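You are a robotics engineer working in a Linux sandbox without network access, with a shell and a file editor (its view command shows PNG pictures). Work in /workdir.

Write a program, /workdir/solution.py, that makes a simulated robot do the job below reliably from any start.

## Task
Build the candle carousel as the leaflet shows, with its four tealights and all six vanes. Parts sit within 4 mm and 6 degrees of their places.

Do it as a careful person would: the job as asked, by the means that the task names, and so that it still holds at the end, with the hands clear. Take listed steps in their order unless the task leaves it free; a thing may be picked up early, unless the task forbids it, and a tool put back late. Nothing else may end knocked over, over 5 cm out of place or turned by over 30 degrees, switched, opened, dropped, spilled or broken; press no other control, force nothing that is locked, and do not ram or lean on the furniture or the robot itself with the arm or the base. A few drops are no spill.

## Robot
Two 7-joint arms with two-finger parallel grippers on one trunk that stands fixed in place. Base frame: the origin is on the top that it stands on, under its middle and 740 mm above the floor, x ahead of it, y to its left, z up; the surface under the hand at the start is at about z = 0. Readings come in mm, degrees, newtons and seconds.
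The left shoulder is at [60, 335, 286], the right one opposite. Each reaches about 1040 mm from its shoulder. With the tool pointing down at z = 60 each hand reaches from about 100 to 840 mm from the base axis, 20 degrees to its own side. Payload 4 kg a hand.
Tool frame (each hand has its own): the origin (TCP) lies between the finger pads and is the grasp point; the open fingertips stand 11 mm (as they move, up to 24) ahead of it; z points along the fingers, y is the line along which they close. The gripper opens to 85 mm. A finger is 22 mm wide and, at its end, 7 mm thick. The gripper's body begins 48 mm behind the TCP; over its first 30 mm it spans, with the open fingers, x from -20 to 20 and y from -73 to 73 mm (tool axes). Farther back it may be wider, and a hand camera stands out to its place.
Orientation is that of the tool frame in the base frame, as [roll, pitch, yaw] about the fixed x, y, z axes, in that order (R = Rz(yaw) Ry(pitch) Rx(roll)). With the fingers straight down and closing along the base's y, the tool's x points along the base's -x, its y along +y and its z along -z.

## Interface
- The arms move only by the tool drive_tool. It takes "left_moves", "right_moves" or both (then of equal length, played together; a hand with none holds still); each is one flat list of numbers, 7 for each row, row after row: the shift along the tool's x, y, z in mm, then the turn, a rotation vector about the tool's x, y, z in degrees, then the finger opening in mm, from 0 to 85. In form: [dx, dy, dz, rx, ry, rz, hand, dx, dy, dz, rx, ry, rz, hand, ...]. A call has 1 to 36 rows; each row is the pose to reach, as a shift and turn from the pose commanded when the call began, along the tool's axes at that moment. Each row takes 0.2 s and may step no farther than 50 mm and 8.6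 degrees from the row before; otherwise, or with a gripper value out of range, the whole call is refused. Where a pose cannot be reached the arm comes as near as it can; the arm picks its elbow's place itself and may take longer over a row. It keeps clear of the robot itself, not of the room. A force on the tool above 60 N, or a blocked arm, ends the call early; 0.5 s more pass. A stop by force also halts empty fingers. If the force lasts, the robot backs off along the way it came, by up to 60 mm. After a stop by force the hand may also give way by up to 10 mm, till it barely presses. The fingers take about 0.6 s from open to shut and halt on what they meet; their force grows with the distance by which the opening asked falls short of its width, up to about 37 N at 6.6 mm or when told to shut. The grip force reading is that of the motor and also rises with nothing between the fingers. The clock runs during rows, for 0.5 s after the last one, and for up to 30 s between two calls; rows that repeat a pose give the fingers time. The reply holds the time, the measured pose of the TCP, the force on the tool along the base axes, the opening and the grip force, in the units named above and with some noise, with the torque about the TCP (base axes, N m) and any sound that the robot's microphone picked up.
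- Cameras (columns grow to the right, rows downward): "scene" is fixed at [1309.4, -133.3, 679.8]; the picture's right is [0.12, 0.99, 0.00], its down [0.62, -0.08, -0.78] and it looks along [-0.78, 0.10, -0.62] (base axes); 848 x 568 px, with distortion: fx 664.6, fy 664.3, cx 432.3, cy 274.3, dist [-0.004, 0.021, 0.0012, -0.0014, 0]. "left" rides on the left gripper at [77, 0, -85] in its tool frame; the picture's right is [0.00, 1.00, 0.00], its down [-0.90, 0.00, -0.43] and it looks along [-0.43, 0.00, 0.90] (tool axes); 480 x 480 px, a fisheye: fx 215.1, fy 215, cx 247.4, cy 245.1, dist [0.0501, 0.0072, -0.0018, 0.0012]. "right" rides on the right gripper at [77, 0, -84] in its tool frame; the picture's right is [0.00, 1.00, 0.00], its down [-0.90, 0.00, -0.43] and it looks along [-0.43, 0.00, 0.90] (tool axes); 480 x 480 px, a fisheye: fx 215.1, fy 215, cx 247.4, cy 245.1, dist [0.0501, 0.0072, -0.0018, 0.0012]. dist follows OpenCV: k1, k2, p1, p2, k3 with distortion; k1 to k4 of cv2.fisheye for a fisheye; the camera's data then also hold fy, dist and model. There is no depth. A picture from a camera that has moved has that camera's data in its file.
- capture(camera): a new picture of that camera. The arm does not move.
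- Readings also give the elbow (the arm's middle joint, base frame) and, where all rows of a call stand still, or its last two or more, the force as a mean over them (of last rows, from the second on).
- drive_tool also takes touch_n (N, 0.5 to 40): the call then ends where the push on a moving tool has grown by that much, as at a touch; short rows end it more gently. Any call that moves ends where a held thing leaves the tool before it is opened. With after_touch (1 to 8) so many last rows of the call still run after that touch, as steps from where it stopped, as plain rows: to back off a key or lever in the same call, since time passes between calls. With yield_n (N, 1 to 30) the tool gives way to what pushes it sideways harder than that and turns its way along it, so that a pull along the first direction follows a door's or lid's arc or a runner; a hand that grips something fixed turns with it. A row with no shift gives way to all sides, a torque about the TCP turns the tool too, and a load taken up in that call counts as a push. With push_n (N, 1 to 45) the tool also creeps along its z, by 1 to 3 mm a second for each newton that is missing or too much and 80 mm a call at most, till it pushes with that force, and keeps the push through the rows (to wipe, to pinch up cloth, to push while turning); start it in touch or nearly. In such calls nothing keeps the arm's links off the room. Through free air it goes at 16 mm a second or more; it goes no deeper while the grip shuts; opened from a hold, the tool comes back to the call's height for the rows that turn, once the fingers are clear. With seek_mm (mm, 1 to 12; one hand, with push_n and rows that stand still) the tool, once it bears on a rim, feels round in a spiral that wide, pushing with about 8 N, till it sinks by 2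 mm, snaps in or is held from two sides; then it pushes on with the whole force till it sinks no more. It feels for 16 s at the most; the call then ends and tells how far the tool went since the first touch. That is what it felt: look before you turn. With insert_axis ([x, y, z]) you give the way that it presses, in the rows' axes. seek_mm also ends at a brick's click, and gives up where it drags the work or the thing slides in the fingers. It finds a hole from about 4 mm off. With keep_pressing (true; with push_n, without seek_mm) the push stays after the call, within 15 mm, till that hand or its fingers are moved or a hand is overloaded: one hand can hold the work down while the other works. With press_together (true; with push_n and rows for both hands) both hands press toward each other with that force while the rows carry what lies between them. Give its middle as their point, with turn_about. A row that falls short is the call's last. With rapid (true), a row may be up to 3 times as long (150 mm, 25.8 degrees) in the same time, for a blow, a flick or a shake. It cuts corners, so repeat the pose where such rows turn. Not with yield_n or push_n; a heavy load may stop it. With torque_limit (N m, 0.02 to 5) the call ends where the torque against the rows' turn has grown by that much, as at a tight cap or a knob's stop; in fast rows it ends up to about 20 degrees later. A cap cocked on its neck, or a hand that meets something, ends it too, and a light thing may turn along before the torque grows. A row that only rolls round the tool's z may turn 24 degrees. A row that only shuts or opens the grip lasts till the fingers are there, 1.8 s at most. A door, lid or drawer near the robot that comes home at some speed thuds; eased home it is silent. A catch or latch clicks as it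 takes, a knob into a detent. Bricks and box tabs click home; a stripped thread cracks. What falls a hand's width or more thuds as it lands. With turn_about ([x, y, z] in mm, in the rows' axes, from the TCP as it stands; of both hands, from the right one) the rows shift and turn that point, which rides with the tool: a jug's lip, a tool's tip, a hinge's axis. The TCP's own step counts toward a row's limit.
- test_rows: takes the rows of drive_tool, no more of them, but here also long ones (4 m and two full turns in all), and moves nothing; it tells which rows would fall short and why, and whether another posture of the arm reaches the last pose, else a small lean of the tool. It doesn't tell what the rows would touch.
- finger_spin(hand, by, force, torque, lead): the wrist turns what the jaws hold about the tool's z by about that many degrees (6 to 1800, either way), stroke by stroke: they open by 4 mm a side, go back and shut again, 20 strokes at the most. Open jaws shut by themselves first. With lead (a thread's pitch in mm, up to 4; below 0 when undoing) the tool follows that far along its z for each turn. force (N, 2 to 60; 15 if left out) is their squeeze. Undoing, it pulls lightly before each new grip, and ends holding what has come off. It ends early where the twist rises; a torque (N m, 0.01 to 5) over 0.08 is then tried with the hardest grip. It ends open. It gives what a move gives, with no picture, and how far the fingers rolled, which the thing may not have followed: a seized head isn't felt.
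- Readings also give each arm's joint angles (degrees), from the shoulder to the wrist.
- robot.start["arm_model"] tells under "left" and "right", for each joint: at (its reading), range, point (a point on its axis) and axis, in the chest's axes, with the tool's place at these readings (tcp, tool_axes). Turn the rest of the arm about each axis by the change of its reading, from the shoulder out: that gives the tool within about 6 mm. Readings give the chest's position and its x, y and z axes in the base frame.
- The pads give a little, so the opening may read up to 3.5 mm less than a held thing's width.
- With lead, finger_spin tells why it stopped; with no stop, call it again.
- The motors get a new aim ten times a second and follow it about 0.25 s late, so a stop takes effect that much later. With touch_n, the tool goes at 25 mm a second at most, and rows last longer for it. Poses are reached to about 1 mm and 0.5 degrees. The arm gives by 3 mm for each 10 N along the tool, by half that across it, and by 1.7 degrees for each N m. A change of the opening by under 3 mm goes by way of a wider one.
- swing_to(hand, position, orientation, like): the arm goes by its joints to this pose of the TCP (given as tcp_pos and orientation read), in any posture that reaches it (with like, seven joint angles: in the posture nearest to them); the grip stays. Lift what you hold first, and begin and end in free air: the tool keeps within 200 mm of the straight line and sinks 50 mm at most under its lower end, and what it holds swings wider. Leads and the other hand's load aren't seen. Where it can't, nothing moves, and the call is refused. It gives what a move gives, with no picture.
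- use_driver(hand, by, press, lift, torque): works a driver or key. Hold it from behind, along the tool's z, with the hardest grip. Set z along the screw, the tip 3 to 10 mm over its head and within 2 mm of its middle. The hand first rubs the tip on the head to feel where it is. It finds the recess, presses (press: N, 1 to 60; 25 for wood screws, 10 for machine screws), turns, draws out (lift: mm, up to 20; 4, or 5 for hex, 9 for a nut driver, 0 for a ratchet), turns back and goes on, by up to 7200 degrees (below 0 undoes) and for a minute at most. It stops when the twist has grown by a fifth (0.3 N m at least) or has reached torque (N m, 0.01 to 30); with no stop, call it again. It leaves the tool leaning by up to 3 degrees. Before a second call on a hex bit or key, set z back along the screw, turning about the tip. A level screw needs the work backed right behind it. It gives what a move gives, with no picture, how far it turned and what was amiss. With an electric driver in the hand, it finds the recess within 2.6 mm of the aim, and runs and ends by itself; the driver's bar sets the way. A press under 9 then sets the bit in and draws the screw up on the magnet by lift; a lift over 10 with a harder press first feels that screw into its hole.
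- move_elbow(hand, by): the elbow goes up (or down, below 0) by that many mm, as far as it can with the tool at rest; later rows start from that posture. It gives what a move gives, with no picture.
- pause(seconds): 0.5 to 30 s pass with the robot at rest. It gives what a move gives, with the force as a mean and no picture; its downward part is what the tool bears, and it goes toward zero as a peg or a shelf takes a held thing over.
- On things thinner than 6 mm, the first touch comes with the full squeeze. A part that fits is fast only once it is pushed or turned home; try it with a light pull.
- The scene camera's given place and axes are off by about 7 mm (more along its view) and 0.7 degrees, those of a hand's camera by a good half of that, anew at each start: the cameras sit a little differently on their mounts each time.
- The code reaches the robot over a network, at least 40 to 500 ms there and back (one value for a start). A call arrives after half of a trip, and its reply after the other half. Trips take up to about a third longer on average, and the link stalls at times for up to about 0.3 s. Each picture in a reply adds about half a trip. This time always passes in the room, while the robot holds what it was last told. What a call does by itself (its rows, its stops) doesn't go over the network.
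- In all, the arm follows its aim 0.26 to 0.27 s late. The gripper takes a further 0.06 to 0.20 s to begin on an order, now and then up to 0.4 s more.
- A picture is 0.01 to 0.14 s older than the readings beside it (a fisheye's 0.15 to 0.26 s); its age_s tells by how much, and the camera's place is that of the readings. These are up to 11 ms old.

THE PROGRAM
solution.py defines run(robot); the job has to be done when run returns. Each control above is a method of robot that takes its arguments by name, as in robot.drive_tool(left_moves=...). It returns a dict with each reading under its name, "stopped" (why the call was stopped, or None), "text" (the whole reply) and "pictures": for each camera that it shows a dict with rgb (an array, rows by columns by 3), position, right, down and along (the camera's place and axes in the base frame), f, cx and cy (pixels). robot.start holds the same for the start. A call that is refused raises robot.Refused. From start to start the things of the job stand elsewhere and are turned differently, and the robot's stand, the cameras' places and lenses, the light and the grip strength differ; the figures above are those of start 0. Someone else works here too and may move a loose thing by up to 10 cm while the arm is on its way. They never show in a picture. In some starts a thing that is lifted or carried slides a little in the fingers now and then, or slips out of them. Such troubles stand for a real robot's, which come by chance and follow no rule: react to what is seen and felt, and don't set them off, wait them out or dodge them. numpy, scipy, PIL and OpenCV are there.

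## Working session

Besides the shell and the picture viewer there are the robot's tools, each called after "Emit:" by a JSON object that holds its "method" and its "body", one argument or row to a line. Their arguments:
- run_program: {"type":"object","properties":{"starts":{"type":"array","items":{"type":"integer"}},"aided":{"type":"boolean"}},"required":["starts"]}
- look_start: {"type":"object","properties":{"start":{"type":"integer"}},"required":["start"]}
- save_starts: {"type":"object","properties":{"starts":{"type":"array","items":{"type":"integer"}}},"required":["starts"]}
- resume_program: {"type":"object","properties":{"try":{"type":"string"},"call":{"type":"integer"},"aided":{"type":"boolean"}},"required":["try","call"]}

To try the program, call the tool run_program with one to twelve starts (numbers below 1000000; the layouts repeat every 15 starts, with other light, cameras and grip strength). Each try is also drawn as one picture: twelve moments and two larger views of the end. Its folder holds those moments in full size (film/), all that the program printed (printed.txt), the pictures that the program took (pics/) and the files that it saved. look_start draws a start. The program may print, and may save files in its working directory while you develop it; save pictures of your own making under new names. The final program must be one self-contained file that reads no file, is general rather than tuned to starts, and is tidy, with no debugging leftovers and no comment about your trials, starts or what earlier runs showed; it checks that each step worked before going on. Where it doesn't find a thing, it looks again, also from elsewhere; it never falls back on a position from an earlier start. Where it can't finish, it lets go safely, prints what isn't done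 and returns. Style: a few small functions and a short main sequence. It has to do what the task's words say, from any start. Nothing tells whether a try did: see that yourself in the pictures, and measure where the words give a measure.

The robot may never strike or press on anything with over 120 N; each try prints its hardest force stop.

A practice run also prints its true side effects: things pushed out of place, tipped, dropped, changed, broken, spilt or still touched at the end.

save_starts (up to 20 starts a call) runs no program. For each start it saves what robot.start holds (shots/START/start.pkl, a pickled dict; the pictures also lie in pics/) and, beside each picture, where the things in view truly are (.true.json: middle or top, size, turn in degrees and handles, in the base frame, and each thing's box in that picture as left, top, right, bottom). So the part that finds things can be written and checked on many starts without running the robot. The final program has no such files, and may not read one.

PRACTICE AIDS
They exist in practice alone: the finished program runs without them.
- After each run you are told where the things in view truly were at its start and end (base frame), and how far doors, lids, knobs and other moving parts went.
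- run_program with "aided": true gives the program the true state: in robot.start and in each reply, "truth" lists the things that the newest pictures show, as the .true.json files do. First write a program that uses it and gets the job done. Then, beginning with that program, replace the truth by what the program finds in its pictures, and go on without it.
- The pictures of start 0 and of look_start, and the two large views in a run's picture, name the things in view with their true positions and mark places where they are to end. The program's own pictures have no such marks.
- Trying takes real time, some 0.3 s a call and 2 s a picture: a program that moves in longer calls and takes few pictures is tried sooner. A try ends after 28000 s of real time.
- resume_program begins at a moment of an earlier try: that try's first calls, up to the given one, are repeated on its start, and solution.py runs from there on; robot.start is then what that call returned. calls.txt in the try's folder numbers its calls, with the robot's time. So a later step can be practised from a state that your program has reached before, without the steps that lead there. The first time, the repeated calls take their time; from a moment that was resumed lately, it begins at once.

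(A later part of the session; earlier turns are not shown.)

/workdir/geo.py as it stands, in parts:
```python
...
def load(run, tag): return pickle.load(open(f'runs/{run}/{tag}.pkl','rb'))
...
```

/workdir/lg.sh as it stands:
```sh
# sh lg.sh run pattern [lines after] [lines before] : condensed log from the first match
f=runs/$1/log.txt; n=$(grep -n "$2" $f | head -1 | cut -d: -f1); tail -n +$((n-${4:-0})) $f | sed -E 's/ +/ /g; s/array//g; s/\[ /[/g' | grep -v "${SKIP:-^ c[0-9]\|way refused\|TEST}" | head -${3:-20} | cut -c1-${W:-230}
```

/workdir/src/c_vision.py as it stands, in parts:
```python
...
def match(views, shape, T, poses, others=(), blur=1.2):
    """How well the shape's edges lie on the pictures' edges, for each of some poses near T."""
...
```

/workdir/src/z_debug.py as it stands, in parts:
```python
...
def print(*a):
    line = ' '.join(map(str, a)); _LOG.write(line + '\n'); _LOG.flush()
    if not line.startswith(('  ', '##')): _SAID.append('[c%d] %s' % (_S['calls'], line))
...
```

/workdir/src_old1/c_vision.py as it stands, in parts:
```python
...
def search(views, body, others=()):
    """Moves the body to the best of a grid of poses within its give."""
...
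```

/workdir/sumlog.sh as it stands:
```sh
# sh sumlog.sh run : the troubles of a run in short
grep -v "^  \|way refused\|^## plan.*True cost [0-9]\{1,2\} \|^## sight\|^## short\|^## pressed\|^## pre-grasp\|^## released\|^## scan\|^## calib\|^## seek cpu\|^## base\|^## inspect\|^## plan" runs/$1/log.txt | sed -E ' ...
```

```bash
cd /workdir; cat > final.sh <<'EOF'
# sh final.sh : the clean program
cd /workdir; cat src/[a-y]_*.py | grep -v '#D$' | python3 -c "
import sys,re
s=sys.stdin.read(); s=re.sub(r'\n{4,}','\n\n\n',s).rstrip()+'\n'; sys.stdout.write(s)" > solution.py
python3 -m py_compile solution.py; wc solution.py
EOF
sh final.sh; python3 -m pyflakes solution.py 2>/dev/null; for s in 123 128 131; do echo "== $s"; sh sumlog.sh 020_start$s | cut -c1-1500; done
```

```text
 1528  9182 72325 solution.py
== 123
CHECKPOINT call 58: ;CK85t;CK113t;CK139t;DROP tealight at (541 38 60 | -3 -0 -0);tealight slipped out of fingers;L[n20] | tealight (561 -5 26 | -0 0 -0) s0.89 d[-0 -1 -6] y142 t0;L[n21] | tealight (562 -6 20 | -160 -1 1) s0.88 d[-1 -0 -0] y142 t0;5 left hand finds no way;CK299t;left hand finds no way;it found no way there; nothing moved;10 left hand finds no way;a post could not be fitted;Not done: 2 x post not fitted;Not done: 1 x spindle not fitted;Not done: 1 x bridge not fitted;Not done: 1 x hub not fitted;Not done: 6 x vane not fitted;
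== 128
CHECKPOINT call 57: ;CK83t;CK104t;DROP tealight at (645 -211 54 | -7 -0 -0);tealight slipped out of fingers;L[n17] | tealight (644 -210 5 | -0 -0 3) s0.88 d[-0 0 3] y126 t0;L[n18] | tealight (643 -212 9 | -0 3 -2) s0.81 d[-0 1 -0] y126 t0;right hand finds no way;CK181t;CK207t;10 right hand finds no way;L[n26] | post (308 193 8 | -85 -0 -0) s0.64 d[-1 0 1] y178 t0;2 right hand finds no way;a post could not be fitted;Not done: 2 x post not fitted;Not done: 1 x spindle not fitted;Not done: 1 x bridge not fitted;Not done: 1 x hub not fitted;Not done: 6 x vane not fitted;
== 131
CHECKPOINT call 58: ;CK82t;CK109t;CK130t;DROP tealight at (534 54 60 | -118 -0 0);tealight slipped out of fingers;L[n20] | tealight (537 50 20 | 0 -7 -0) s0.90 d[-1 0 4 ] y13 t12;L[n21] | tealight (536 48 24 | -91 -11 6) s0.84 d[-1 1 -0] y13 t12;11 left hand finds no way;SKIPPED a tealight could not be fitted;CK345t;12 left hand finds no way;a post could not be fitted;Not done: 2 x post not fitted;Not done: 1 x spindle not fitted;Not done: 1 x bridge not fitted;Not done: 1 x hub not fitted;Not done: 6 x vane not fitted;
```

```bash
cd /workdir; SKIP='xxxx' W=260 sh lg.sh 020_start123 "finds no way" 14 26 | uniq -c | sed -E 's/^ +1 //'
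```

```text
 TEST , 18, 19, 20, 21, 22, 23, 24, 25, 26, 27, 28, 29, 30 (row 14: joint 5, 7 at its end (1 is at the shoulder); short by 6.0 mm and 9.0 degrees; another posture of the arm reaches the last pose)
## way refused
 TEST , 18, 19, 20, 21, 22, 23, 24, 25, 26, 27, 28, 29, 30 (row 13: joint 5, 7 at its end (1 is at the shoulder); short by 7.0 mm and 3.0 degrees; another posture of the arm reaches the last pose)
## way refused
 TEST , 18, 19, 20, 21, 22, 23, 24, 25, 26, 27, 28, 29, 30 (row 14: joint 5, 7 at its end (1 is at the shoulder); short by 3.0 mm and 4.0 degrees; another posture of the arm reaches the last pose)
## way refused
 TEST , 18, 19, 20, 21, 22, 23, 24, 25, 26, 27, 28, 29, 30 (row 14: joint 5, 7 at its end (1 is at the shoulder); short by 3.0 mm and 4.0 degrees; another posture of the arm reaches the last pose)
## way refused
 TEST 18, 19, 20, 21, 22, 23, 24, 25, 26, 27, 28, 29, 30 (row 15: joint 5, 7 at its end (1 is at the shoulder); short by 9.0 mm and 10.0 degrees; another posture of the arm reaches the last pose)
## way refused
 TEST , 18, 19, 20, 21, 22, 23, 24, 25, 26, 27, 28, 29, 30 (row 13: joint 5, 7 at its end (1 is at the shoulder); short by 2.0 mm and 3.0 degrees; another posture of the arm reaches the last pose)
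## way refused
 TEST , 18, 19, 20, 21, 22, 23, 24, 25, 26, 27, 28, 29, 30 (row 13: joint 5, 7 at its end (1 is at the shoulder); short by 2.0 mm and 7.0 degrees; another posture of the arm reaches the last pose)
## way refused
```

```bash
cd /workdir; for s in 128 131; do grep -n "finds no way" runs/020_start$s/log.txt | head -2; n=$(grep -n "finds no way" runs/020_start$s/log.txt | head -1 | cut -d: -f1); head -$n runs/020_start$s/log.txt | grep -v "way refused" | sed -E 's/ +/ /g; s/\[ /[/g' | tail -22 | cut -c1-250 | uniq -c | sed -E 's/^ +1 //' | awk 'NR<=12 || NR>=21'; done
```

```text
138:the right hand finds no way
221:the right hand finds no way
 c138 t333/529 r n20 d[56.8 105.6 25.3] p[607.2 -327.2 164.9] o[-108. 35.1 0.1] F[0.4 0.7 -0.9] w85.3 j0,42,32,88,120,-74,-53 e592 
 c139 t334/531 r n2 d[-6.8 0. 9.7] p[606.2 -327.4 152. ] o[-108.1 35.1 0. ] F[0.8 -0.5 0.3] w85.3 j0,43,32,89,119,-73,-52 e589 touch_n=5 
## locate [n18] | tealight (643.6 -212.4 9.2 | -0.1 3.1 -2.5) s0.81 TRUE d[-0. 1. -0.1] y126 t0 UNKNOWN 
## seek cpu 28
## plan tealight right True cost 63 ((0, 0, 12), array([0., 0., 29., 135., 0., 0.]), array([645., -211., 38., 135., -0., 4.]))
 TEST right hand would fall short: row 21, 22, 23, 24 (row 21: joint 7 at its end (1 is at the shoulder); short by 9.0 mm and 7.0 degrees; another posture of the arm reaches the last pose)
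 TEST right hand would fall short: row 20, 21, 22, 23 (row 20: joint 7 at its end (1 is at the shoulder); short by 9.0 mm and 6.0 degrees; another posture of the arm reaches the last pose)
 TEST right hand would fall short: row 20, 21, 22, 23, 24 (row 20: joint 7 at its end (1 is at the shoulder); short by 1.0 mm and 3.0 degrees; another posture of the arm reaches the last pose)
 TEST right hand would fall short: row 20, 21, 22, 23, 24 (row 20: joint 7 at its end (1 is at the shoulder); short by 1.0 mm and 5.0 degrees; another posture of the arm reaches the last pose)
 TEST right hand would fall short: row 21, 22, 23, 24 (row 21: joint 7 at its end (1 is at the shoulder); short by 2.0 mm and 7.0 degrees; another posture of the arm reaches the last pose)
 TEST right hand would fall short: row 21, 22, 23, 24 (row 21: joint 7 at its end (1 is at the shoulder); short by 5.0 mm and 9.0 degrees; another posture of the arm reaches the last pose)
 TEST right hand would fall short: row 21, 22, 23, 24 (row 21: joint 7 at its end (1 is at the shoulder); short by 6.0 mm and 2.0 degrees; another posture of the arm reaches the last pose)
 TEST right hand would fall short: row 21, 22, 23, 24, 25 (row 21: joint 7 at its end (1 is at the shoulder); short by 0.0 mm and 4.0 degrees; another posture of the arm reaches the last pose)
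the right hand finds no way
158:the left hand finds no way
186:the left hand finds no way
 c164 t381/671 l n10 d[-50.3 18. -75.2] p[445.6 105.4 169. ] o[149.7 35.1 0.2] F[0.2 -0.3 0.5] w85.3 j7,17,-26,133,-59,-9,61 e689 
 c165 t384/676 l n6 d[-31.3 0. 44.7] p[445.3 105.4 114.8] o[149.7 35.1 0.2] F[0. 0. 0.2] w85.3 j0,30,-38,137,-43,-25,48 e654 touch_n=5 
 c168 t392/689 l n13 d[43.4 91.8 30.4] p[445.2 -1.7 115.8] o[-150.1 34.9 0.5] F[0.4 0.1 -0.3] w85.3 j50,41,-16,98,-123,-59,48 e599 
## locate [n21] | tealight (536.9 48.1 24.4 | -91.3 -11.3 6.2) s0.84 TRUE d[-1. 1.3 -0.2] y13 t12 UNKNOWN 
## seek cpu 35
## plan tealight right True cost 65 ((0, 0, 12), array([3., 2., 31., 30., 10., -0.]), array([535., 51., 55., -61., -3., -0.]))
 c171 t417/734 l n18 d[230.5 -175.5 -29. ] p[508.6 237.3 271.5] o[-50.6 -0.3 0.2] F[0.5 -0.1 0. ] w85.3 j-4,23,-24,85,-169,-72,29 e670 
 c172 t421/738 l n18 d[46.9 27.2 -58.9] p[499.2 290.7 328.9] o[69.9 0.3 -0.3] F[0.4 -0.1 -0.6] w85.3 j-4,18,-13,80,-176,-81,-78 e682 
 c174 t425/742 r n14 d[310.8 149.8 235.1] p[533.9 52.4 94.1] o[-60.8 -3. -0.8] F[0.3 0.4 -0.5] w54.1 j43,52,6,63,-2,65,81 e543 
 TEST , 18, 19, 20, 21, 22, 23, 24, 25, 26, 27, 28, 29, 30 (row 15: joint 5, 7 at its end (1 is at the shoulder); short by 4.0 mm and 6.0 degrees; another posture of the arm reaches the last pose)
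 TEST , 18, 19, 20, 21, 22, 23, 24, 25, 26, 27, 28, 29, 30 (row 14: joint 5, 7 at its end (1 is at the shoulder); short by 6.0 mm and 5.0 degrees; another posture of the arm reaches the last pose)
 TEST , 18, 19, 20, 21, 22, 23, 24, 25, 26, 27, 28, 29, 30 (row 15: joint 5, 7 at its end (1 is at the shoulder); short by 8.0 mm and 7.0 degrees; another posture of the arm reaches the last pose)
 TEST 18, 19, 20, 21, 22, 23, 24, 25, 26, 27, 28, 29, 30 (row 15: joint 5, 7 at its end (1 is at the shoulder); short by 11.0 mm and 6.0 degrees; another posture of the arm reaches the last pose)
the left hand finds no way
```

```bash
cd /workdir; python3 - <<'EOF'
import pickle,re,glob,numpy as np
s=pickle.load(open('shots/0/start.pkl','rb'))
for h in ('left','right'):
    m=s['arm_model'][h]; print(h,{k:np.round(v,2).tolist() for k,v in m.items()})
for f in sorted(glob.glob('runs/018_*/log.txt')+glob.glob('runs/020_*/log.txt')):
    out=[]
    for h in 'lr':
        J=[list(map(int,m.group(1).split(','))) for l in open(f) if re.match(r'  c\d+ t\S+ '+h,l) for m in [re.search(r' j(-?\d+(?:,-?\d+){6})',l)] if m]
        J=np.array(J); out.append('%s n%d j6 min %d, <25: %d, neg %d; j5 %d..%d j2min %d'%(h,len(J),J[:,5].min(),((J[:,5]<25)&(J[:,5]>=0)).sum(),(J[:,5]<0).sum(),J[:,4].min(),J[:,4].max(),J[:,1].min()))
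    print(f[5:17],out)
EOF
```

```text
Traceback (most recent call last):
  File "<stdin>", line 4, in <module>
numpy._core._exceptions._UFuncOutputCastingError: Cannot cast ufunc 'multiply' output from dtype('float64') to dtype('bool') with casting rule 'same_kind'
```

```bash
cd /workdir; W=80 sh sumlog.sh 020_start134 | cut -c1-4200
```

```text
CHECKPOINT call 59: ;CK84t;CK108t;CK133t;CK161t;CK192p;CK219p;DROP spindle at (254 245 72 | 40 0 0);spindle slipped out of fingers;L[n29] | spindle (228 218 9 | 59 29 6) s0.90 d[1 -0 1] y159 t30;L[n30] | spindle (228 218 8 | 37 29 -3) s0.88 d[1 -1 1] y159 t30;it found no way there; nothing moved;L[n32];L[n33];a spindle is not to be found;L[n34] | spindle (613 -102 -4 | -130 26 -15) s0.62 d[0 -1 5] y-65 t30;L[n35];L[n36] | spindle (612 -102 -0 | -68 30 1) s0.59 d[0 -0 1] y-71 t30;CK360s;CK398b;DROP hub at (287 292 35 | 111 0 0);hub slipped out of fingers;left hand was held up on its way;right hand was held up on its way;L[n45] | hub (665 -95 11 | -152 -10 -19) s0.58 d[-0 -0 0] y-35 t23;CK538h;DROP vane at (676 -73 178 | -18 1 0);vane slipped out of fingers;L[n53] | vane (576 -74 8 | 47 4 -0) s0.47 d[168 -240 4] y-52 t4 | vane (552 -47 ;L[n54];L[n55];L[n56];L[n57];L[n58] | vane (589 -61 7 | 53 3 -0) s0.44 d[195 -228 5] y-52 t4 | vane (615 -32 ;L[n59];L[n60];L[n61];L[n62];on floor;L[n63] | vane (682 -391 27 | 134 -0 58) s0.46 d[9 -13 -13] y-52 t4 | vane (636 1;L[n64];L[n65];L[n66];L[n67];L[n68] | vane (684 -391 28 | 135 -1 56) s0.44 d[7 -13 -13] y-52 t4;L[n69];L[n70];on floor;L[n71] | vane (385 -162 10 | -55 9 -42) s0.51 d[248 -168 10] y-52 t4 | vane (596;L[n72];L[n73];L[n74];L[n75];L[n76] | vane (449 -234 6 | 139 -9 93) s0.48 d[243 -170 8] y-52 t4 | vane (636 0;L[n77];L[n78];L[n79];L[n80];on floor;L[n81] | vane (382 -165 2 | -52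 7 -37) s0.51 d[250 -167 15] y-52 t4 | vane (407 ;L[n82];L[n83];L[n84];L[n85];L[n86] | vane (946 -407 22 | -140 -1 133) s0.50 d[-128 149 7] y-52 t4 | vane (68;L[n87];L[n88];L[n89];on floor;L[n90] | vane (385 -161 8 | -54 9 -35) s0.50 d[247 -169 11] y-52 t4 | vane (579 ;L[n91];L[n92];L[n93];L[n94];L[n95] | vane (987 -342 1 | 19 1 -54) s0.54 d[-214 65 13] y-52 t4 | vane (464 -2;L[n96];L[n97];L[n98];on floor;L[n99] | vane (464 -242 10 | 139 -7 93) s0.55 d[228 -161 5] y-52 t4 | vane (579 ;L[n100];L[n101];L[n102];L[n103];L[n104] | vane (941 -431 10 | -152 -1 53) s0.50 d[-120 163 2] y-52 t4 | vane (96;L[n105];L[n106] | vane (960 -373 9 | -145 4 4) s0.57 d[-108 146 3] y-52 t4;vane is not where it was;L[n108] | vane (738 -430 13 | 29 7 3) s0.63 d[-76 71 2] y-52 t4 | vane (775 -428;right hand was held up on its way;L[n109];right hand was held up on its way;L[n110];on floor;L[n111] | vane (741 -427 7 | 27 3 -0) s0.58 d[-79 68 4] y-52 t4 | vane (808 -364;right hand was held up on its way;L[n112];right hand was held up on its way;L[n113];L[n114];on floor;L[n115] | vane (1085 -577 7 | -128 -1 -66) s0.59 d[-290 340 8] y-52 t4 | vane (1;on floor;L[n116] | vane (1244 -501 37 | -155 0 -135) s0.54 d[-394 275 -5] y-52 t4 | vane ;on floor;L[n117] | vane (1200 -586 -0 | 141 -0 3) s0.58 d[-353 305 9] y-52 t4 | vane (124;on floor;SKIPPED a vane could not be fitted;CK986h;DROP vane at (627 -108 106 | -15 1 0);vane slipped out of fingers;L[n119] | vane (650 -150 0 | -13 3 -30) s0.88 d[0 -0 2] y-14 t32 | vane (497 -63;L[n120] | vane (651 -150 1 | -13 4 -29) s0.79 d[0 -0 1] y-14 t32;fingers met something beside vane;right hand finds no way;L[n122] | vane (650 -150 1 | -13 3 -29) s0.79 d[0 -0 1] y-14 t32;right hand finds no way;fingers met something beside vane;right hand finds no way;L[n124] | vane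 (650 -150 1 | -14 4 -29) s0.80 d[0 -0 1] y-14 t32;fingers met something beside vane;right hand finds no way;L[n126] | vane (651 -150 2 | -14 4 -30) s0.81 d[0 0 1] y-14 t32;fingers met something beside vane;right hand finds no way;L[n128] | vane (650 -151 1 | -14 3 -31) s0.79 d[0 0 1] y-14 t32;right hand finds no way;L[n130] | vane (531 -105 1 | -120 8 -33) s0.81 d[0 -1 1] y-120 t36;CK1260v;DROP vane at (656 -141 88 | -114 7 0);vane slipped out of fingers;right hand finds no way;L[n135] | vane (671 -161 2 | -110 5 -25) s0.92 d[-0 -0 2] y-110 t28 | vane (470 ;right hand finds no way;L[n136] | vane (671 -161 3 | -110 4 -24) s0.82 d[-0 -0 0] y-110 t28;fingers met something beside vane;L[n138] | vane (670 -161 2 | -110 3 -26) s0.80 d[0 -1 0] y-110 t28;fingers met something beside vane;right hand finds no way;right hand was held up on its way;L[n140] | vane (671 -161 4 | -110 5 -24) s0.85 d[-0 -0 0] y-110 t28;CK1410v;CK1436v;CK1461v;DROP v
```

```bash
cd /workdir; python3 - <<'EOF'
import pickle,re,glob,numpy as np
s=pickle.load(open('shots/0/start.pkl','rb'))
for h in ('left','right'):
    m=s['arm_model'][h]; print(h,m)
for f in sorted(glob.glob('runs/018_*/log.txt')+glob.glob('runs/020_*/log.txt')):
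    out=[]
    for h in 'lr':
        J=[list(map(int,m.group(1).split(','))) for l in open(f) if re.match(r'  c\d+ t\S+ '+h,l) for m in [re.search(r' j(-?\d+(?:,-?\d+){6})',l)] if m]
        J=np.array(J); out.append('%s n%d j6 min %d, <25: %d, neg %d; j5 %d..%d j2min %d'%(h,len(J),J[:,5].min(),((J[:,5]<25)&(J[:,5]>=0)).sum(),(J[:,5]<0).sum(),J[:,4].min(),J[:,4].max(),J[:,1].min()))
    print(f[5:17],out)
EOF
```

```text
left {'at': [-1.63, 21.94, -38.17, 94.11, 14.32, 68.92, 140.28], 'range': [[-175.0, 175.0], [-126.0, 126.0], [-175.0, 175.0], [2.0, 145.0], [-175.0, 175.0], [-117.0, 117.0], [-175.0, 175.0]], 'point': [[60.0, 330.0, -128.3], [59.8, 335.4, 0.0], [138.3, 344.0, 195.2], [213.3, 341.1, 391.8], [359.4, 211.7, 318.3], [435.4, 148.4, 280.2], [435.3, 148.3, 112.8]], 'axis': [[0.0, 0.0, -1.0], [-0.0284, 0.9996, 0.0], [0.3736, 0.0106, 0.9275], [0.5506, 0.8022, -0.2309], [0.7178, -0.5962, -0.3595], [0.6389, 0.7693, -0.0001], [0.0001, -0.0002, -1.0]], 'slides': [False, False, False, False, False, False, False], 'tcp': [435.3, 148.2, -29.3], 'tool_axes': [[-1.0, -0.0001, -0.0001], [-0.0001, 1.0, -0.0002], [0.0001, -0.0002, -1.0]]}
right {'at': [-31.97, 22.6, -57.02, 86.03, 19.03, 81.67, 154.23], 'range': [[-175.0, 175.0], [-126.0, 126.0], [-175.0, 175.0], [2.0, 145.0], [-175.0, 175.0], [-117.0, 117.0], [-175.0, 175.0]], 'point': [[60.0, -330.0, -128.3], [57.2, -334.6, 0.0], [122.4, -382.8, 194.3], [188.6, -420.0, 390.5], [372.0, -324.8, 362.4], [466.3, -279.0, 347.1], [466.2, -278.9, 179.6]], 'axis': [[0.0, 0.0, 1.0], [0.5295, 0.8483, 0.0], [-0.326, 0.2035, -0.9232], [-0.3687, 0.8719, 0.3224], [-0.891, -0.4303, 0.1447], [-0.4349, 0.9005, -0.0004], [-0.0003, 0.0003, 1.0]], 'slides': [False, False, False, False, False, False, False], 'tcp': [466.3, -279.0, 37.6], 'tool_axes':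 [[-1.0, -0.0001, -0.0003], [-0.0001, 1.0, -0.0003], [0.0003, -0.0003, -1.0]]}
018_start103 ['l n168 j6 min 17, <25: 6, neg 0; j5 -80..67 j2min -22', 'r n203 j6 min 38, <25: 0, neg 0; j5 -37..28 j2min 17']
018_start108 ['l n135 j6 min 16, <25: 7, neg 0; j5 -51..52 j2min -23', 'r n228 j6 min 38, <25: 0, neg 0; j5 -48..41 j2min 17']
018_start109 ['l n164 j6 min 18, <25: 2, neg 0; j5 -50..120 j2min -23', 'r n355 j6 min 22, <25: 5, neg 0; j5 -92..103 j2min -29']
018_start111 ['l n133 j6 min 16, <25: 6, neg 0; j5 -43..31 j2min -21', 'r n251 j6 min 23, <25: 1, neg 0; j5 -32..51 j2min 20']
018_start114 ['l n125 j6 min 21, <25: 4, neg 0; j5 -46..57 j2min -21', 'r n218 j6 min 27, <25: 0, neg 0; j5 -35..42 j2min 15']
018_start116 ['l n136 j6 min 14, <25: 8, neg 0; j5 -51..32 j2min -21', 'r n91 j6 min 17, <25: 1, neg 0; j5 -35..35 j2min 0']
020_start120 ['l n281 j6 min -10, <25: 11, neg 1; j5 -52..51 j2min -74', 'r n783 j6 min -106, <25: 56, neg 110; j5 -86..157 j2min 0']
020_start123 ['l n58 j6 min -103, <25: 0, neg 36; j5 -176..27 j2min -44', 'r n84 j6 min 38, <25: 0, neg 0; j5 -45..18 j2min 17']
020_start126 ['l n223 j6 min 16, <25: 14, neg 0; j5 -53..51 j2min -54', 'r n538 j6 min -91, <25: 23, neg 57; j5 -80..156 j2min 8']
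020_start128 ['l n51 j6 min 33, <25: 0, neg 0; j5 -44..34 j2min -62', 'r n98 j6 min -113, <25: 0, neg 48; j5 -48..160 j2min 20']
020_start131 ['l n55 j6 min -95, <25: 1, neg 31; j5 -176..22 j2min -58', 'r n77 j6 min 36, <25: 0, neg 0; j5 -49..42 j2min 18']
020_start134 ['l n195 j6 min 21, <25: 9, neg 0; j5 -61..51 j2min -57', 'r n564 j6 min -97, <25: 28, neg 80; j5 -49..168 j2min 7']
```

```bash
cd /workdir; SKIP='way refused' W=215 sh lg.sh 020_start134 "n30\]" 30 0
```

```text
## locate [n30] | spindle (228.5 218.9 8.6 | 37.8 29.5 -3.9) s0.88 TRUE d[1. -1.1 1.6] y159 t30 UNKNOWN 
## seek cpu 53
## plan spindle left True cost 18 ((0, 0, 150), ([-1., 0., 156., 180., 5., 0.]), ([282., 274., 144., -142., -24., 4.]))
 c258 t616/1003 l n6 d[54.9 -12.3 -27.8] p[305.7 297.6 216.2] o[-142. -24.1 3.7] F[1.1 -1. 0.3] w29.3 j-144,-24,-113,114,-27,82,4 e666 
 c260 t620/1008 r n15 d[101.1 53.6 73. ] p[514.8 -176.6 257.8] o[-173.1 -13.8 0. ] F[-0.1 0.3 0.3] w85.3 j29,36,24,67,-14,92,0 e621 
 c261 t624/1012 r n14 d[37.2 -88.4 50.9] p[527.8 -86. 198.3] o[104.7 -25.1 0.2] F[-0.5 0.7 -0.4] w85.3 j34,38,35,85,-47,75,-60 e614 
## pre-grasp [n31] | spindle (228.5 218.4 8.9 | 38.0 29.6 -4.0) s0.87 TRUE d[1.2 -0.7 1.4] y159 t30 was (228.5 218.9 8.6 | 37.8 29.5 -3.9)
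 c263 t626/1016 l n3 d[-0.3 -0.2 11.9] p[301.5 294.6 206.1] o[-141.9 -24.5 3.9] F[0.4 -0.6 0.2] w29.3 j-144,-25,-113,116,-28,80,6 e664 touch_n=4 
 c264 t631/1020 l n17 d[-0. -0. 68.] p[282. 273.6 144.1] o[-141.9 -24.5 3.9] F[0.5 0.6 0.1] w29.3 j-145,-30,-117,125,-36,70,12 e645 touch_n=4 
 c265 t632/1023 l n1 d[0. -0. 0.] p[282.3 273.7 144.4] o[-141.9 -24.4 4. ] F[-0.2 0.5 0.6] w6.0 j-145,-30,-117,125,-36,70,12 e647 
 c266 t634/1026 l n5 d[-12.5 1.8 -27.2] p[283. 273.6 174. ] o[-141.9 -24.3 3.9] F[0. 0.6 -0.4] w6.0 j-142,-26,-115,123,-32,74,7 e660 
 c267 t639/1034 l n19 d[-77.2 11.2 -168.5] p[282.3 273.7 360.5] o[-141.9 -24.4 3.9] F[0.3 -0.7 -1.3] w6.0 j-122,-5,-106,99,-17,100,-21 e703 
 SWING 640.8 [-122.6, -5.6, -100.0, 99.7, -20.5, 102.8, -14.5] [280.2, 281.1, 371.2] None
it found no way there; nothing moved
 c271 t646/1044 r n15 d[64.7 44.6 -110.7] p[511.4 -200.4 272.8] o[-152.3 -11.3 0. ] F[1.1 0.1 0.7] w85.3 j29,32,21,71,-7,89,18 e641 
 c272 t649/1050 r n14 d[-63.7 74.3 -47. ] p[498.3 -291. 330. ] o[-70.2 -0.1 0.2] F[-0.2 0.9 -0.7] w85.3 j10,17,7,81,-2,81,107 e687 
 c273 t651/1052 l n1 d[0. 0. -0.] p[280.2 281. 371.2] o[-144.3 -26.2 9.4] F[0.1 0.5 -1.1] w6.0 j-122,-5,-100,99,-20,102,-14 e705 
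 SWING 652.1 [-124.5, -6.5, -94.2, 99.7, -23.5, 106.4, -6.3] [277.1, 289.4, 382.8] None
 SWING 662.6 [72.8, -2.6, 78.3, 103.0, -13.2, 96.3, -33.2] [283.0, 273.1, 357.4] None
 c277 t669/1081 l n20 d[-13.6 305.8 178.8] p[416.9 -22.4 212.9] o[133.7 -2.1 0.3] F[-0.4 -0.5 -1. ] w6.0 j66,35,37,81,-21,72,19 e628 
 c278 t674/1088 l n20 d[185.9 -76.7 23.9] p[600. -104.6 183. ] o[0.3 0.1 0.3] F[-0.6 0.8 -0.4] w6.0 j39,65,4,19,-3,95,141 e463 
 c279 t678/1093 l n11 d[0. -0. 30.] p[598.8 -104.4 154.2] o[0.3 0.1 0.4] F[0.6 0.2 0.4] w6.0 j39,64,4,26,-3,89,141 e467 touch_n=2.5 row 11: TOUCH 
 c280 t680/1095 l n1 d[0. 0. 0.] p[598.7 -104.4 154.1] o[0.3 0.1 0.4] F[-0.8 1. 0.9] w29.9 j39,64,4,26,-3,89,141 e467 
 c281 t682/1098 l n9 d[0. 0. -68.7] p[598.3 -103.6 223.9] o[0.3 0. 0.3] F[-0.1 0.5 0.3] w29.9 j38,69,4,2,-3,108,141 e432 
 c283 t687/1103 l n14 d[99.3 394.5 -107.1] p[499.7 290. 333.3] o[70.1 -0.4 0.1] F[-1. 0.3 -0.4] w29.9 j24,18,27,80,-8,82,112 e682 
 c285 t691/1109 r n13 d[145.5 42.5 56.8] p[490. -139.9 274.5] o[-149.9 19.2 -0.1] F[0.6 -0.9 0.4] w85.3 j32,11,13,103,-8,46,14 e699 
 c286 t695/1113 r n13 d[38.6 -114.7 64.1] p[481.7 -11. 225.2] o[142.6 35.2 -0. ] F[0. -0.5 -0.1] w85.3 j86,42,52,86,3,58,-82 e596 
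 c289 t699/1120 r n11 d[76.2 78. 80.9] p[521.1 -139.9 202.2] o[-157.4 35.2 0.1] F[-0.1 1.1 0.6] w85.3 j17,15,-5,123,12,6,-12 e689 
 c290 t705/1128 r n13 d[-71.2 0. 101.7] p[520.8 -140.1 77.2] o[-157.4 35.2 0.1] F[-0.2 -1.3 0.6] w85.3 j24,34,3,130,5,-19,-6 e631 touch_n=5 
 c293 t710/1136 r n14 d[108.1 78. -75.9] p[592. -193.7 202.4] o[-97.1 35. 0.2] F[0. 0.3 -1. ] w85.3 j-37,52,-63,85,14,52,66 e547 
```

```bash
cd /workdir; SKIP='way refused\|TEST' W=205 sh lg.sh 020_start134 "n120\]" 22 0; echo ...; SKIP='way refused\|TEST\|^ c' W=205 sh lg.sh 020_start134 "n124\]" 28 0
```

```text
## locate [n120] | vane (651.0 -150.7 1.9 | -13.5 4.2 -29.4) s0.79 TRUE d[0.2 -0.5 1.5] y-14 t32 UNKNOWN vane[623. 38. -730.] y-10 t132 post[449. 8. 43.] y-20 t90 bridge[533. 148. 6.] y-14 t0
## seek cpu 123
## plan vane right True cost 237 ((11, 0, 19), ([3., -0., 40., 0., -20., 0.]), ([661., -133., 36., -4., -13., -30.]))
## plan vane left True cost 145 ((11, 0, 19), ([9., -0., 38., 0., -5., -0.]), ([667., -135., 35., -11., -0., -29.]))
## plan vane right False cost 13 ((82, 0, 18), ([80., -6., 30., -5., -9., 27.]), ([732., -161., 25., -13., -6., -2.]))
 c1025 t4217/11703 r n20 d[77.4 30. 57.1] p[727.8 -157.3 75.6] o[-13. -5.8 -2.3] F[-0.3 0.3 -0.4] w46.1 j28,63,33,48,152,-70,-16 e470 {'hardest press of base, trunk or arm so far': '83 N', 'stops so far': 
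 c1026 t4218/11704 r n1 d[0.1 0. 1.1] p[727.9 -157.7 74.4] o[-13. -5.8 -2.3] F[-0.9 0.5 0. ] w46.1 j28,64,33,48,152,-69,-16 e465 touch_n=5 {'hardest press of base, trunk or arm so far': '83 N', 'stops so f
## pre-grasp [n121] | vane (650.8 -150.2 2.0 | -13.9 4.2 -29.4) s0.83 TRUE d[0.4 -0.6 1.5] y-14 t32 was (651.0 -150.7 1.9 | -13.5 4.2 -29.4)
 c1028 t4220/11708 r n4 d[0.1 -0.1 12.1] p[728.9 -158.9 61.9] o[-13.5 -5.7 -2.4] F[-0.1 0.2 0.7] w46.1 j28,65,33,48,152,-69,-17 e460 touch_n=4 {'hardest press of base, trunk or arm so far': '83 N', 'stops 
 c1029 t4224/11711 r n11 d[0. -0. 41.] p[731.5 -159.9 32.6] o[-13.5 -5.7 -2.3] F[-0.6 0.3 1.4] w46.1 j27,67,33,48,151,-66,-16 e442 touch_n=4 row 11: TOUCH {'hardest press of base, trunk or arm so far': '83
 c1030 t4226/11713 r n5 d[0. 0. -42.5] p[726.9 -156.7 74.6] o[-13.4 -5.8 -2.4] F[-0.6 1.3 0.3] w46.1 j28,64,35,48,151,-70,-17 e465 {'hardest press of base, trunk or arm so far': '83 N', 'stops so far': '6,
the fingers met something beside the vane
the right hand finds no way
 c1048 t4241/11738 r n15 d[59.3 -9.5 -7.6] p[668. -152. 77.2] o[-118.1 -1.7 -0.7] F[-0.6 -0.3 0.5] w84.6 j35,64,51,57,135,-77,-111 e466 {'hardest press of base, trunk or arm so far': '83 N', 'stops so far'
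 ELBOW {'hand': 'right', 'by': 400} [391.4, -212.4, 507.9]
 c1050 t4248/11743 r n14 d[-50.7 -37.3 0.1] p[611.2 -180. 78.6] o[-164.2 34.7 -0.1] F[0.3 -0.5 -0.3] w84.6 j2,39,-17,115,135,13,-130 e611 {'hardest press of base, trunk or arm so far': '83 N', 'stops so fa
 c1053 t4255/11751 r n20 d[36.9 78. 25.8] p[675. -242.9 78.2] o[-104.3 34.9 -0.1] F[0.2 1.8 0.1] w84.6 j-4,53,6,77,130,-57,-64 e534 {'hardest press of base, trunk or arm so far': '83 N', 'stops so far': '6
 c1056 t4261/11757 r n17 d[91.6 18.1 8. ] p[711.9 -169.9 123.5] o[-44.2 -9.7 0.1] F[-0.3 0. -0.1] w84.6 j32,58,40,53,153,-70,-46 e499 {'hardest press of base, trunk or arm so far': '83 N', 'stops so far': 
## locate [n122] | vane (650.9 -150.8 1.5 | -13.5 3.6 -29.5) s0.79 TRUE d[0.3 -0.3 1.5] y-14 t32 UNKNOWN vane[623. 38. -730.] y-10 t132 post[449. 8. 43.] y-20 t90 bridge[533. 148. 6.] y-14 t0
## seek cpu 74
## plan vane right True cost 260 ((11, 0, 19), ([3., -0., 40., 0., -20., 0.]), ([661., -133., 36., -3., -14., -30.]))
## plan vane left True cost 145 ((11, 0, 19), ([9., -0., 38., 0., -5., -0.]), ([666., -135., 34., -11., -1., -29.]))
...
## locate [n124] | vane (650.9 -150.6 1.8 | -14.0 4.1 -29.4) s0.80 TRUE d[0.4 -0.1 1.6] y-14 t32 UNKNOWN vane[623. 38. -730.] y-10 t132 post[449. 8. 43.] y-20 t90 bridge[533. 148. 6.] y-14 t0
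## seek cpu 78
## plan vane right True cost 301 ((11, 0, 19), ([1., -0., 40., 0., -25., -0.]), ([659., -133., 36., -1., -18., -31.]))
## plan vane left True cost 148 ((11, 0, 19), ([9., -0., 38., 0., -5., -0.]), ([667., -135., 34., -12., -0., -29.]))
## plan vane right False cost 87 ((82, 0, 18), ([70., -6., 30., -21., -35., 34.]), ([723., -159., 26., -12., -36., -3.]))
## plan vane left False cost 71 ((0, 0, 8), ([-2., 0., 31., 180., 5., 0.]), ([654., -136., 29., 168., 0., 29.]))
 ELBOW {'hand': 'right', 'by': 400} [289.6, -87.1, 541.1]
## pre-grasp [n125] | vane (652.2 -150.8 1.8 | -14.3 4.2 -29.5) s0.70 TRUE d[-1. 0.3 1.6] y-14 t32 was (650.9 -150.6 1.8 | -14.0 4.1 -29.4)
the fingers met something beside the vane
the right hand finds no way
 ELBOW {'hand': 'right', 'by': 400} [377.0, -204.6, 533.9]
## locate [n126] | vane (651.0 -150.9 2.0 | -14.0 4.2 -30.2) s0.81 TRUE d[0.2 0. 1.5] y-14 t32 UNKNOWN vane[623. 38. -730.] y-10 t132 post[449. 8. 43.] y-20 t90 bridge[533. 148. 6.] y-14 t0
## seek cpu 83
## plan vane right True cost 293 ((11, 0, 19), ([1., -0., 40., 0., -25., -0.]), ([660., -132., 36., -1., -17., -32.]))
## plan vane left True cost 149 ((11, 0, 19), ([9., -0., 38., 0., -5., -0.]), ([667., -135., 34., -11., -0., -30.]))
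## plan vane right False cost 112 ((82, 0, 18), ([80., -6., 31., -5., -9., 27.]), ([732., -161., 26., -13., -6., -3.]))
## plan vane left False cost 72 ((0, 0, 8), ([-2., 0., 32., 180., 5., 0.]), ([655., -135., 29., 169., 0., 30.]))
## pre-grasp [n127] | vane (651.1 -150.7 2.3 | -14.3 4.4 -30.4) s0.86 TRUE d[0.1 0.1 1.4] y-14 t32 was (651.0 -150.9 2.0 | -14.0 4.2 -30.2)
the fingers met something beside the vane
the right hand finds no way
## locate [n128] | vane (650.9 -151.3 1.7 | -14.0 3.5 -31.3) s0.79 TRUE d[0.3 0.2 1.4] y-14 t32 UNKNOWN vane[623. 38. -730.] y-10 t132 post[449. 8. 43.] y-20 t90 bridge[533. 148. 6.] y-14 t0
## seek cpu 74
## plan vane right True cost 465 ((11, 0, 19), ([3., -0., 40., 0., -20., 0.]), ([661., -133., 35., -3., -14., -32.]))
## plan vane left True cost 163 ((11, 0, 19), ([9., -0., 38., 0., -5., -0.]), ([667., -135., 34., -11., -1., -31.]))
## plan vane right False cost 158 ((22, 0, 18), ([17., 0., 35., 180., 15., 0.]), ([674., -138., 30., 174., 9., 32.]))
## plan vane left False cost 77 ((0, 0, 8), ([-2., 0., 32., 180., 5., 0.]), ([654., -135., 29., 169., 1., 31.]))
## pre-grasp [n129] | vane (650.0 -150.6 1.8 | -14.1 3.4 -31.4) s0.84 TRUE d[1.3 -0.4 1.3] y-14 t32 was (650.9 -151.3 1.7 | -14.0 3.5 -31.3)
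the right hand finds no way
```

```bash
cd /workdir; W=62 sh sumlog.sh 020_start120 | sed -E 's/L\[n[0-9]+\];//g' | cut -c1-4800
```

```text
CHECKPOINT call 59: ;tealight is not where it was;L[n11] | tealight (733 -174 5 | 0 -0 -0) s0.91 d[-1 1 3] y138 ;L[n12] | tealight (732 -173 9 | -0 -0 1) s0.89 d[-0 0 -0] y138;CK118t;DROP tealight at (666 -167 54 | -15 0 0);tealight slipped out of fingers;L[n17] | tealight (691 -198 5 | 0 1 -0) s0.86 d[-0 -0 3] y139 ;L[n18] | tealight (690 -199 10 | -159 -1 -0) s0.92 d[0 0 -1] y;right hand finds no way;touched in aim;tealight does not go in;right hand finds no way;L[n24] | tealight (650 -98 1 | -0 0 0) s0.92 d[0 0 -1] y-46 t0;right hand finds no way;CK333t;2 right hand finds no way;L[n29] | tealight (651 -98 -0 | -4 0 0) s0.91 d[-0 0 0] y-6 t0;CK443t;CK472t;DROP post at (169 172 166 | 4 -0 -0);post slipped out of fingers;L[n37] | post (22 138 -1 | 50 79 35) s0.60 d[-3 0 9] y94 t102;L[n38] | post (156 173 36 | 34 75 -160) s0.65 d[-2 0 -0] y94 t;CK553p;CK580p;CK605s;CK651b;CK678h;DROP vane at (775 -190 56 | -42 4 -0);vane slipped out of fingers;L[n56] | vane (886 -105 2 | -86 -13 82) s0.83 d[-0 0 -6] y-85 ;L[n57] | vane (886 -103 0 | -85 -13 84) s0.79 d[-0 -1 -2] y-85;L[n59] | vane (671 -59 18 | -173 -1 133) s0.82 d[-0 0 -0] y-17;L[n61] | vane (655 -146 20 | 105 0 134) s0.86 d[-0 0 -1] y105 ;vane slipped out of fingers;L[n63] | vane (697 -130 32 | -30 1 148) s0.87 d[-0 -1 3 ] y-32;L[n64] | vane (690 -146 -0 | -31 -3 -25) s0.72 d[0 4 10] y-32 ;second look;a vane does not sit right;L[n70] | vane (620 76 2 | 173 -4 -27) s0.90 d[-2 -0 0] y174 t2;L[n71] | vane (619 76 1 | 173 -5 -26) s0.84 d[-1 -0 1 ] y174 t;CK893v;CK945v;DROP vane at (592 -133 155 | -23 2 -0);vane slipped out of fingers;L[n80] | vane (608 -151 3 | -59 4 -30) s0.93 d[0 -0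 0] y-59 t3;right hand was held up on its way;L[n81] | vane (609 -152 1 | -59 4 -30) s0.92 d[-0 -0 2] y-59 t;fingers met something beside vane;right hand was held up on its way;L[n83] | vane (608 -152 1 | -59 3 -31) s0.86 d[0 0 1] y-59 t32;CK1042v;DROP vane at (563 -175 135 | -101 1 -7);vane slipped out of fingers;L[n88] | vane (625 -209 20 | -129 -2 133) s0.81 d[-0 -0 -3] y-;right hand was held up on its way;L[n89] | vane (626 -209 20 | -129 0 134) s0.79 d[-1 0 -1] y-13;2 right hand met something on its way down;L[n91] | vane (637 -128 19 | 104 0 135) s0.85 d[0 0 -0] y105 t;L[n93] | vane (678 -74 19 | -164 2 135) s0.85 d[-0 0 1] y-164 ;L[n95] | vane (702 -117 -1 | 165 6 -26) s0.84 d[-3 -4 8] y166 ;second look;a vane does not sit right;L[n101] | vane (366 -80 28 | 13 -8 166) s0.88 d[0 -0 -1] y14 t;L[n102] | vane (365 -80 23 | 13 -12 170) s0.90 d[0 -0 0 ] y14 ;fingers missed vane;L[n104] | vane (365 -81 24 | 13 -11 170) s0.90 d[0 -0 -0] y13 ;L[n106] | vane (565 -193 3 | -133 9 -33) s0.88 d[-0 -0 0] y-13;CK1321v;DROP vane at (680 -269 56 | -96 2 -0);vane slipped out of fingers;L[n111] | vane (637 -277 30 | -60 -5 131) s0.74 d[-1 0 1] y-61;L[n112] | vane (637 -276 26 | -60 -12 128) s0.82 d[-1 -0 -0] y;right hand was held up on its way;L[n114] | vane (649 -145 21 | 96 0 133) s0.83 d[0 -0 -2] y97 t;2 right hand met something on its way down;L[n116] | vane (691 -80 23 | -168 -1 170) s0.82 d[-0 0 -1] y-1;L[n118] | vane (582 -134 3 | -10 -6 -87) s0.76 d[-0 0 1] y-11 ;L[n120] | vane (701 -111 2 | 163 10 -31) s0.91 d[-0 -0 1] y164;CK1518v;DROP vane at (549 -83 223 | -80 7 -0);vane slipped out of fingers;L[n125] | vane (561 -114 3 | 165 -10 -88) s0.80 d[-1 -1 -1 ] y;L[n126] | vane (560 -114 1 | 165 -8 -86) s0.85 d[-0 -1 1] y166;L[n128] | vane (614 -129 2 | 30 -9 -85) s0.74 d[-0 1 0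] y31 t9;right hand met something on its way down;vane slipped out of fingers;L[n130] | vane (628 -265 11 | 91 -5 -89) s0.78 d[-1 0 -0] y91 ;L[n131] | vane (626 -265 12 | 90 -0 -86) s0.77 d[-1 -0 1] y91 ;fingers met something beside vane;L[n133] | vane (626 -265 11 | 90 -1 -84) s0.76 d[-1 -0 0] y91 ;fingers met something beside vane;L[n135] | vane (626 -265 13 | 90 -1 -88) s0.76 d[-1 -0 0] y91 ;fingers met something beside vane;L[n137] | vane (626 -265 11 | 90 -2 -86) s0.78 d[-1 -0 0] y91 ;fingers met something beside vane;L[n139] | vane (626 -265 12 | 91 -2 -87) s0.74 d[-0 -0 -0] y91;fingers met something beside vane;L[n141] | vane (625 -265 13 | 90 -1 -87) s0.75 d[-0 -0 -0] y91;L[n143] | vane (693 -121 4 | 107 -6 -88) s0.82 d[-1 -0 0] y108;vane slipped out of fingers;L[n145] | vane (571 -208 18 | 131 -1 134) s0.87 d[0 0 -1 ] y13;right hand was held up on its way;L[n146] | vane (571 -208 17 | 131 -1 133) s0.81 d[-0 1 -0] y13;SKIPPED a vane could not be fitted;CK1811v;
```

```bash
cd /workdir; W=62 sh sumlog.sh 020_start126 | sed -E 's/L\[n[0-9]+\];//g' | cut -c1-3000; grep -n "bridge" runs/020_start126/log.txt | grep -v "CHECK\|UNKNOWN" | sed -E 's/ +/ /g' | cut -c1-330 | head -8
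```

```text
CHECKPOINT call 57: ;CK85t;CK110t;CK134t;CK157t;CK189p;CK221p;DROP spindle at (477 144 92 | 139 0 -0);spindle slipped out of fingers;L[n29] | spindle (470 154 -2 | 103 29 -7) s0.89 d[0 -0 4 ] y-9;L[n30] | spindle (470 155 -1 | 133 30 -2) s0.70 d[0 -1 2] y-95;CK288s;CK327b;CK356h;DROP vane at (734 -124 83 | -31 1 0);vane slipped out of fingers;L[n42] | vane (752 -66 11 | -25 -6 91) s0.68 d[1 -1 -2] y-24 t;ASSISTED vane;right hand finds no way;2 right hand finds no way;L[n48] | vane (574 -154 3 | 11 5 -37) s0.84 d[-0 1 -2] y13 t36;right hand finds no way;L[n49] | vane (572 -153 2 | 12 9 -32) s0.84 d[1 0 1] y13 t36;vane slipped out of fingers;right hand finds no way;L[n53] | vane (569 -150 3 | 8 8 -33) s0.81 d[1 0 0 ] y9 t36 | ;right hand finds no way;L[n54] | vane (570 -149 3 | 8 9 -32) s0.81 d[0 0 1] y9 t36;L[n55] | vane (820 -113 -2 | 147 1 -18) s0.58 d[9 -5 5] y-24 t;L[n58] | vane (823 -116 2 | 144 7 -21) s0.61 d[7 -4 6 ] y-24 t;L[n60] | vane (752 -66 12 | -24 -3 91) s0.59 d[-0 -1 -0] y-24 ;fingers met something beside vane;L[n62] | vane (752 -67 4 | -26 -2 66) s0.71 d[-0 -1 1] y-26 t6;L[n64] | vane (495 -105 19 | -140 0 133) s0.69 d[0 0 -0] y-140;L[n66] | vane (402 -50 19 | -91 0 133) s0.78 d[-0 -0 -0] y-91 ;L[n68] | vane (704 -29 18 | -89 -1 129) s0.69 d[0 -1 -1] y-89 ;left hand finds no way;L[n70] | vane (428 -116 17 | -16 -1 132) s0.78 d[1 -2 -0] y-17;L[n72] | vane (315 219 29 | -150 0 137) s0.79 d[2 0 -0] y-151 ;L[n74] | vane (504 -201 18 | 118 -1 133) s0.71 d[1 0 -0] y118 ;2 right hand finds no way;right hand was held up on its way;L[n76] | vane (647 -63 18 | -3 0 131) s0.71 d[1 -0 -0] y-3 t13;SKIPPED a vane could not be fitted;CK951h;CK988v;CK1012v;DROP vane at (683 -301 56 | -92 2 -0);vane slipped out of fingers;L[n86] | vane (707 -305 10 | -108 8 -26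) s0.59 d[-0 -1 12] y-1;L[n87] | vane (705 -308 10 | -110 -6 -29) s0.85 d[1 -0 1] y-11;right hand finds no way;fingers met something beside vane;2 right hand was held up on its way;L[n89] | vane (685 -314 11 | -100 -6 -27) s0.86 d[0 0 0] y-101;L[n91] | vane (577 -165 1 | 18 7 -22) s0.84 d[0 -0 0] y19 t24;fingers met something beside vane;L[n93] | vane (576 -164 3 | 17 8 -21) s0.78 d[0 0 -0] y18 t23;fingers met something beside vane;L[n95] | vane (576 -163 2 | 17 7 -23) s0.80 d[0 -0 0] y18 t23;fingers met something beside vane;L[n97] | vane (578 -164 2 | 18 7 -22) s0.82 d[0 0 1] y19 t24;fingers met something beside vane;L[n99] | vane (579 -163 4 | 20 10 -20) s0.73 d[0 0 0] y20 t23;fingers met something beside vane;L[n101] | vane (580 -163 2 | 23 8 -21) s0.83 d[1 -0 1] y24 t23;fingers met something beside vane;L[n103] | vane (582 -164 1 | 26 7 -22) s0.81 d[0 0 1] y27 t23;L[n105] | vane (466 -181 2 | 66 -8 -86) s0.75 d[-0 0 0] y66 t9;SKIPPED a vane could not be fitted;CK1322v;DROP vane at (624 -243 103 | -167 15 0);vane slipped out of fingers;L[n108] | vane (574 -161 3 | 20 10 -31) s0.83 d[1 0 0] y20 t36;L[n109] | vane (574 -160 2 | 20 9 -31) s0.79 d[1 0 1] y20 t36;CK1396v;12 a vane is not to b
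20:## scan [n4] | bridge (364.4 214.2 20.9 | 49.9 0.1 -0.0) s0.93 TRUE d[ 1.6 -0.2 0.1] y-130 t0
242:## plan bridge left True cost 22 ((0, 0, 6), array([ 0., 0., 25., 180., 0., 0.]), array([ 364., 214., 46., -130., -0., 0.]))
246:## pre-grasp [n34] | bridge (363.8 213.5 20.9 | 50.0 0.1 -0.0) s0.96 TRUE d[1.2 0.5 0.1] y-130 t0 was (364.4 214.2 20.9 | 49.9 0.1 -0.0)
257:## sight [n35] | bridge (560.3 51.1 201.7 | -42.9 0.4 0.0) s0.88 TRUE d[ 1.7 -0.1 0.3] y137 t0 | base (532.2 25.2 0.0 | 137.1 -0.0 -0.0) s0.81 TRUE d[ 1.8 -0.2 -0. ] y137 t0 | post (574.6 -14.4 19.5 | 137.1 -0.3 -0.1) s0.85 TRUE d[ 1.3 -0.2 1. ] y-82 t0 | post (489.5 64.5 19.6 | 137.1 -0.1 0.9) s0.77 TRUE d[ 0.7 -0.2 1. ] y-
265:## sight [n36] | bridge (534.2 23.8 172.3 | -22.5 0.5 -0.0) s0.90 TRUE d[ 0.8 0.3 -0.3] y157 t0 | base (532.4 25.2 0.0 | 137.1 -0.0 -0.0) s0.82 TRUE d[ 1.6 -0.2 -0. ] y137 t0 | post (574.4 -14.6 19.5 | 137.1 -0.4 0.2) s0.85 TRUE d[ 1.1 -0.2 1. ] y-82 t0 | post (489.5 64.3 19.6 | 137.1 -0.1 1.1) s0.78 TRUE d[ 0.5 -0.2 1. ] y-
277:## released [n37] | bridge (533.0 23.8 148.2 | -43.8 -0.2 -1.8) s0.82 TRUE d[ 0.9 1.1 -0.2] y136 t0 was (535.5 23.7 147.9 | -44.2 -0.1 0.0)
291:## sight [n39] | hub (532.3 23.2 225.4 | -149.1 0.3 -0.5) s0.88 TRUE d[ 1.7 0. -0.4] y-29 t0 | base (532.5 24.9 0.0 | 137.2 -0.0 -0.0) s0.84 TRUE d[ 1.5 0.1 -0. ] y137 t0 | spindle (532.3 24.6 22.0 | 137.5 0.2 0.4) s0.78 TRUE d[ 1.5 -0.2 -0. ] y-28 t0 | bridge (533.4 24.4 147.2 | -44.0 -0.0 -1.5) s0.84 TRUE d[0.4 0.4 0.8] y1
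1412:## inspect [n113] | base (531.8 24.8 0.0 | 137.1 -0.0 -0.0) s0.96 TRUE d[ 2.2 0.2 -0. ] y137 t0 | post (573.9 -15.0 19.5 | 137.1 -2.1 0.4) s0.00 TRUE d[ 1.9 -0.6 1. ] y-83 t2 | post (488.9 64.0 19.6 | 137.1 -0.2 0.8) s0.00 TRUE d[ 2.2 0.5 -0. ] y-6 t0 | spindle (531.5 24.5 22.0 | 137.3 0.5 0.9) s0.00 TRUE d[ 1.1 -1. -0. ] y
```

```bash
cd /workdir; ls runs | tr '\n' ' '; echo; for f in runs/*/log.txt; do python3 - $f <<'EOF'
import sys,re
L=open(sys.argv[1]).read().split('\n')
for i,l in enumerate(L):
    if 'slipped' in l and not l.startswith('  ') and not any('DROP' in x for x in L[max(0,i-4):i]):
        c=[x for x in L[max(0,i-4):i] if x.startswith('  c')]
        s=re.sub(' +',' ',c[-1]) if c else ''
        s=re.sub(r' F\[.*?\]| j[-0-9,]+ e\d+|\{.*','',s)
        print(sys.argv[1][5:17],l[:30],'|',s[:170])
EOF
done
```

```text
002_start0 003_start0 004_start0 005_start0 006_start0 007_start0 008_start0 008_start1 009_start1 010_start1 011_start1 011_start2 011_start3 011_start4 011_start5 011_start6 012_start9 013_start1 013_start14 013_start2 013_start3 013_start4 013_start5 013_start6 013_start9 014_start1 014_start14 014_start2 014_start9 015_start1 015_start14 015_start2 015_start9 016_start10 016_start13 016_start14 016_start2 016_start3 016_start5 016_start7 016_start8 018_start103 018_start108 018_start109 018_start111 018_start114 018_start116 019_start100 019_start101 019_start102 019_start104 019_start105 019_start107 020_start120 020_start123 020_start126 020_start128 020_start131 020_start134 
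015_start9/l the tealight slipped out of th |  c122 t283/550 r n15 d[-185.7 208.2 -21.2] p[543.2 66.4 88. ] o[130.5 0.1 0.1] w0.1 row 15: the held thing left the tool; the commanded pose is now the measured one 
018_start109 the hub slipped out of the fin |  c313 t517/903 l n6 d[ -0.1 -0.1 -30. ] p[338.3 253.6 63.7] o[171.8 0. -0.3] w55.5 
018_start109 the hub slipped out of the fin |  c318 t531/921 l n17 d[381.4 228.6 -34.5] p[683.8 -25.5 95.5] o[150.4 0. -0.3] w16.0 
018_start116 the vane slipped out of the fi |  c346 t606/1008 r n20 d[ 80.5 -195.5 -133.4] p[446. -97.3 246.9] o[150.5 -29.7 0.3] w0.0 row 15: the held thing left the tool; the commanded pose is now the measured one 
019_start101 the hub slipped out of the fin |  c630 t1348/1965 l n7 d[ 0.8 0. -67.6] p[458.2 135.8 86.3] o[-66.1 -37.4 0.8] w0.0 touch_n=5 row 4: the held thing left the tool; the commanded pose is now the measured o
020_start120 the vane slipped out of the fi |  c776 t1505/2475 r n14 d[ 1.7 1.5 -0.2] p[ 706.6 -135.9 88.9] o[-149. 0. -0.2] w0.2 row 11: the held thing left the tool; the commanded pose is now the measured one 
020_start120 the vane slipped out of the fi |  c1608 t3832/7524 r n15 d[-12. -42.3 -0. ] p[ 617.4 -256.5 93.2] o[-167. -0.1 -0.1] w0.2 
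020_start120 the vane slipped out of the fi |  c1774 t4396/9458 r n17 d[-52.3 40.1 13.5] p[ 573.8 -180.4 151.3] o[-135.2 6.3 15.7] w0.0 row 11: the held thing left the tool; the commanded pose is now the measured one
020_start126 the vane slipped out of the fi |  c547 t1176/2399 r n5 d[ -5.4 -2.6 -29.4] p[ 647.6 -125.3 36.1] o[ 14.1 -10.5 -5. ] w0.1 row 4: the held thing left the tool; the commanded pose is now the measured one 
```

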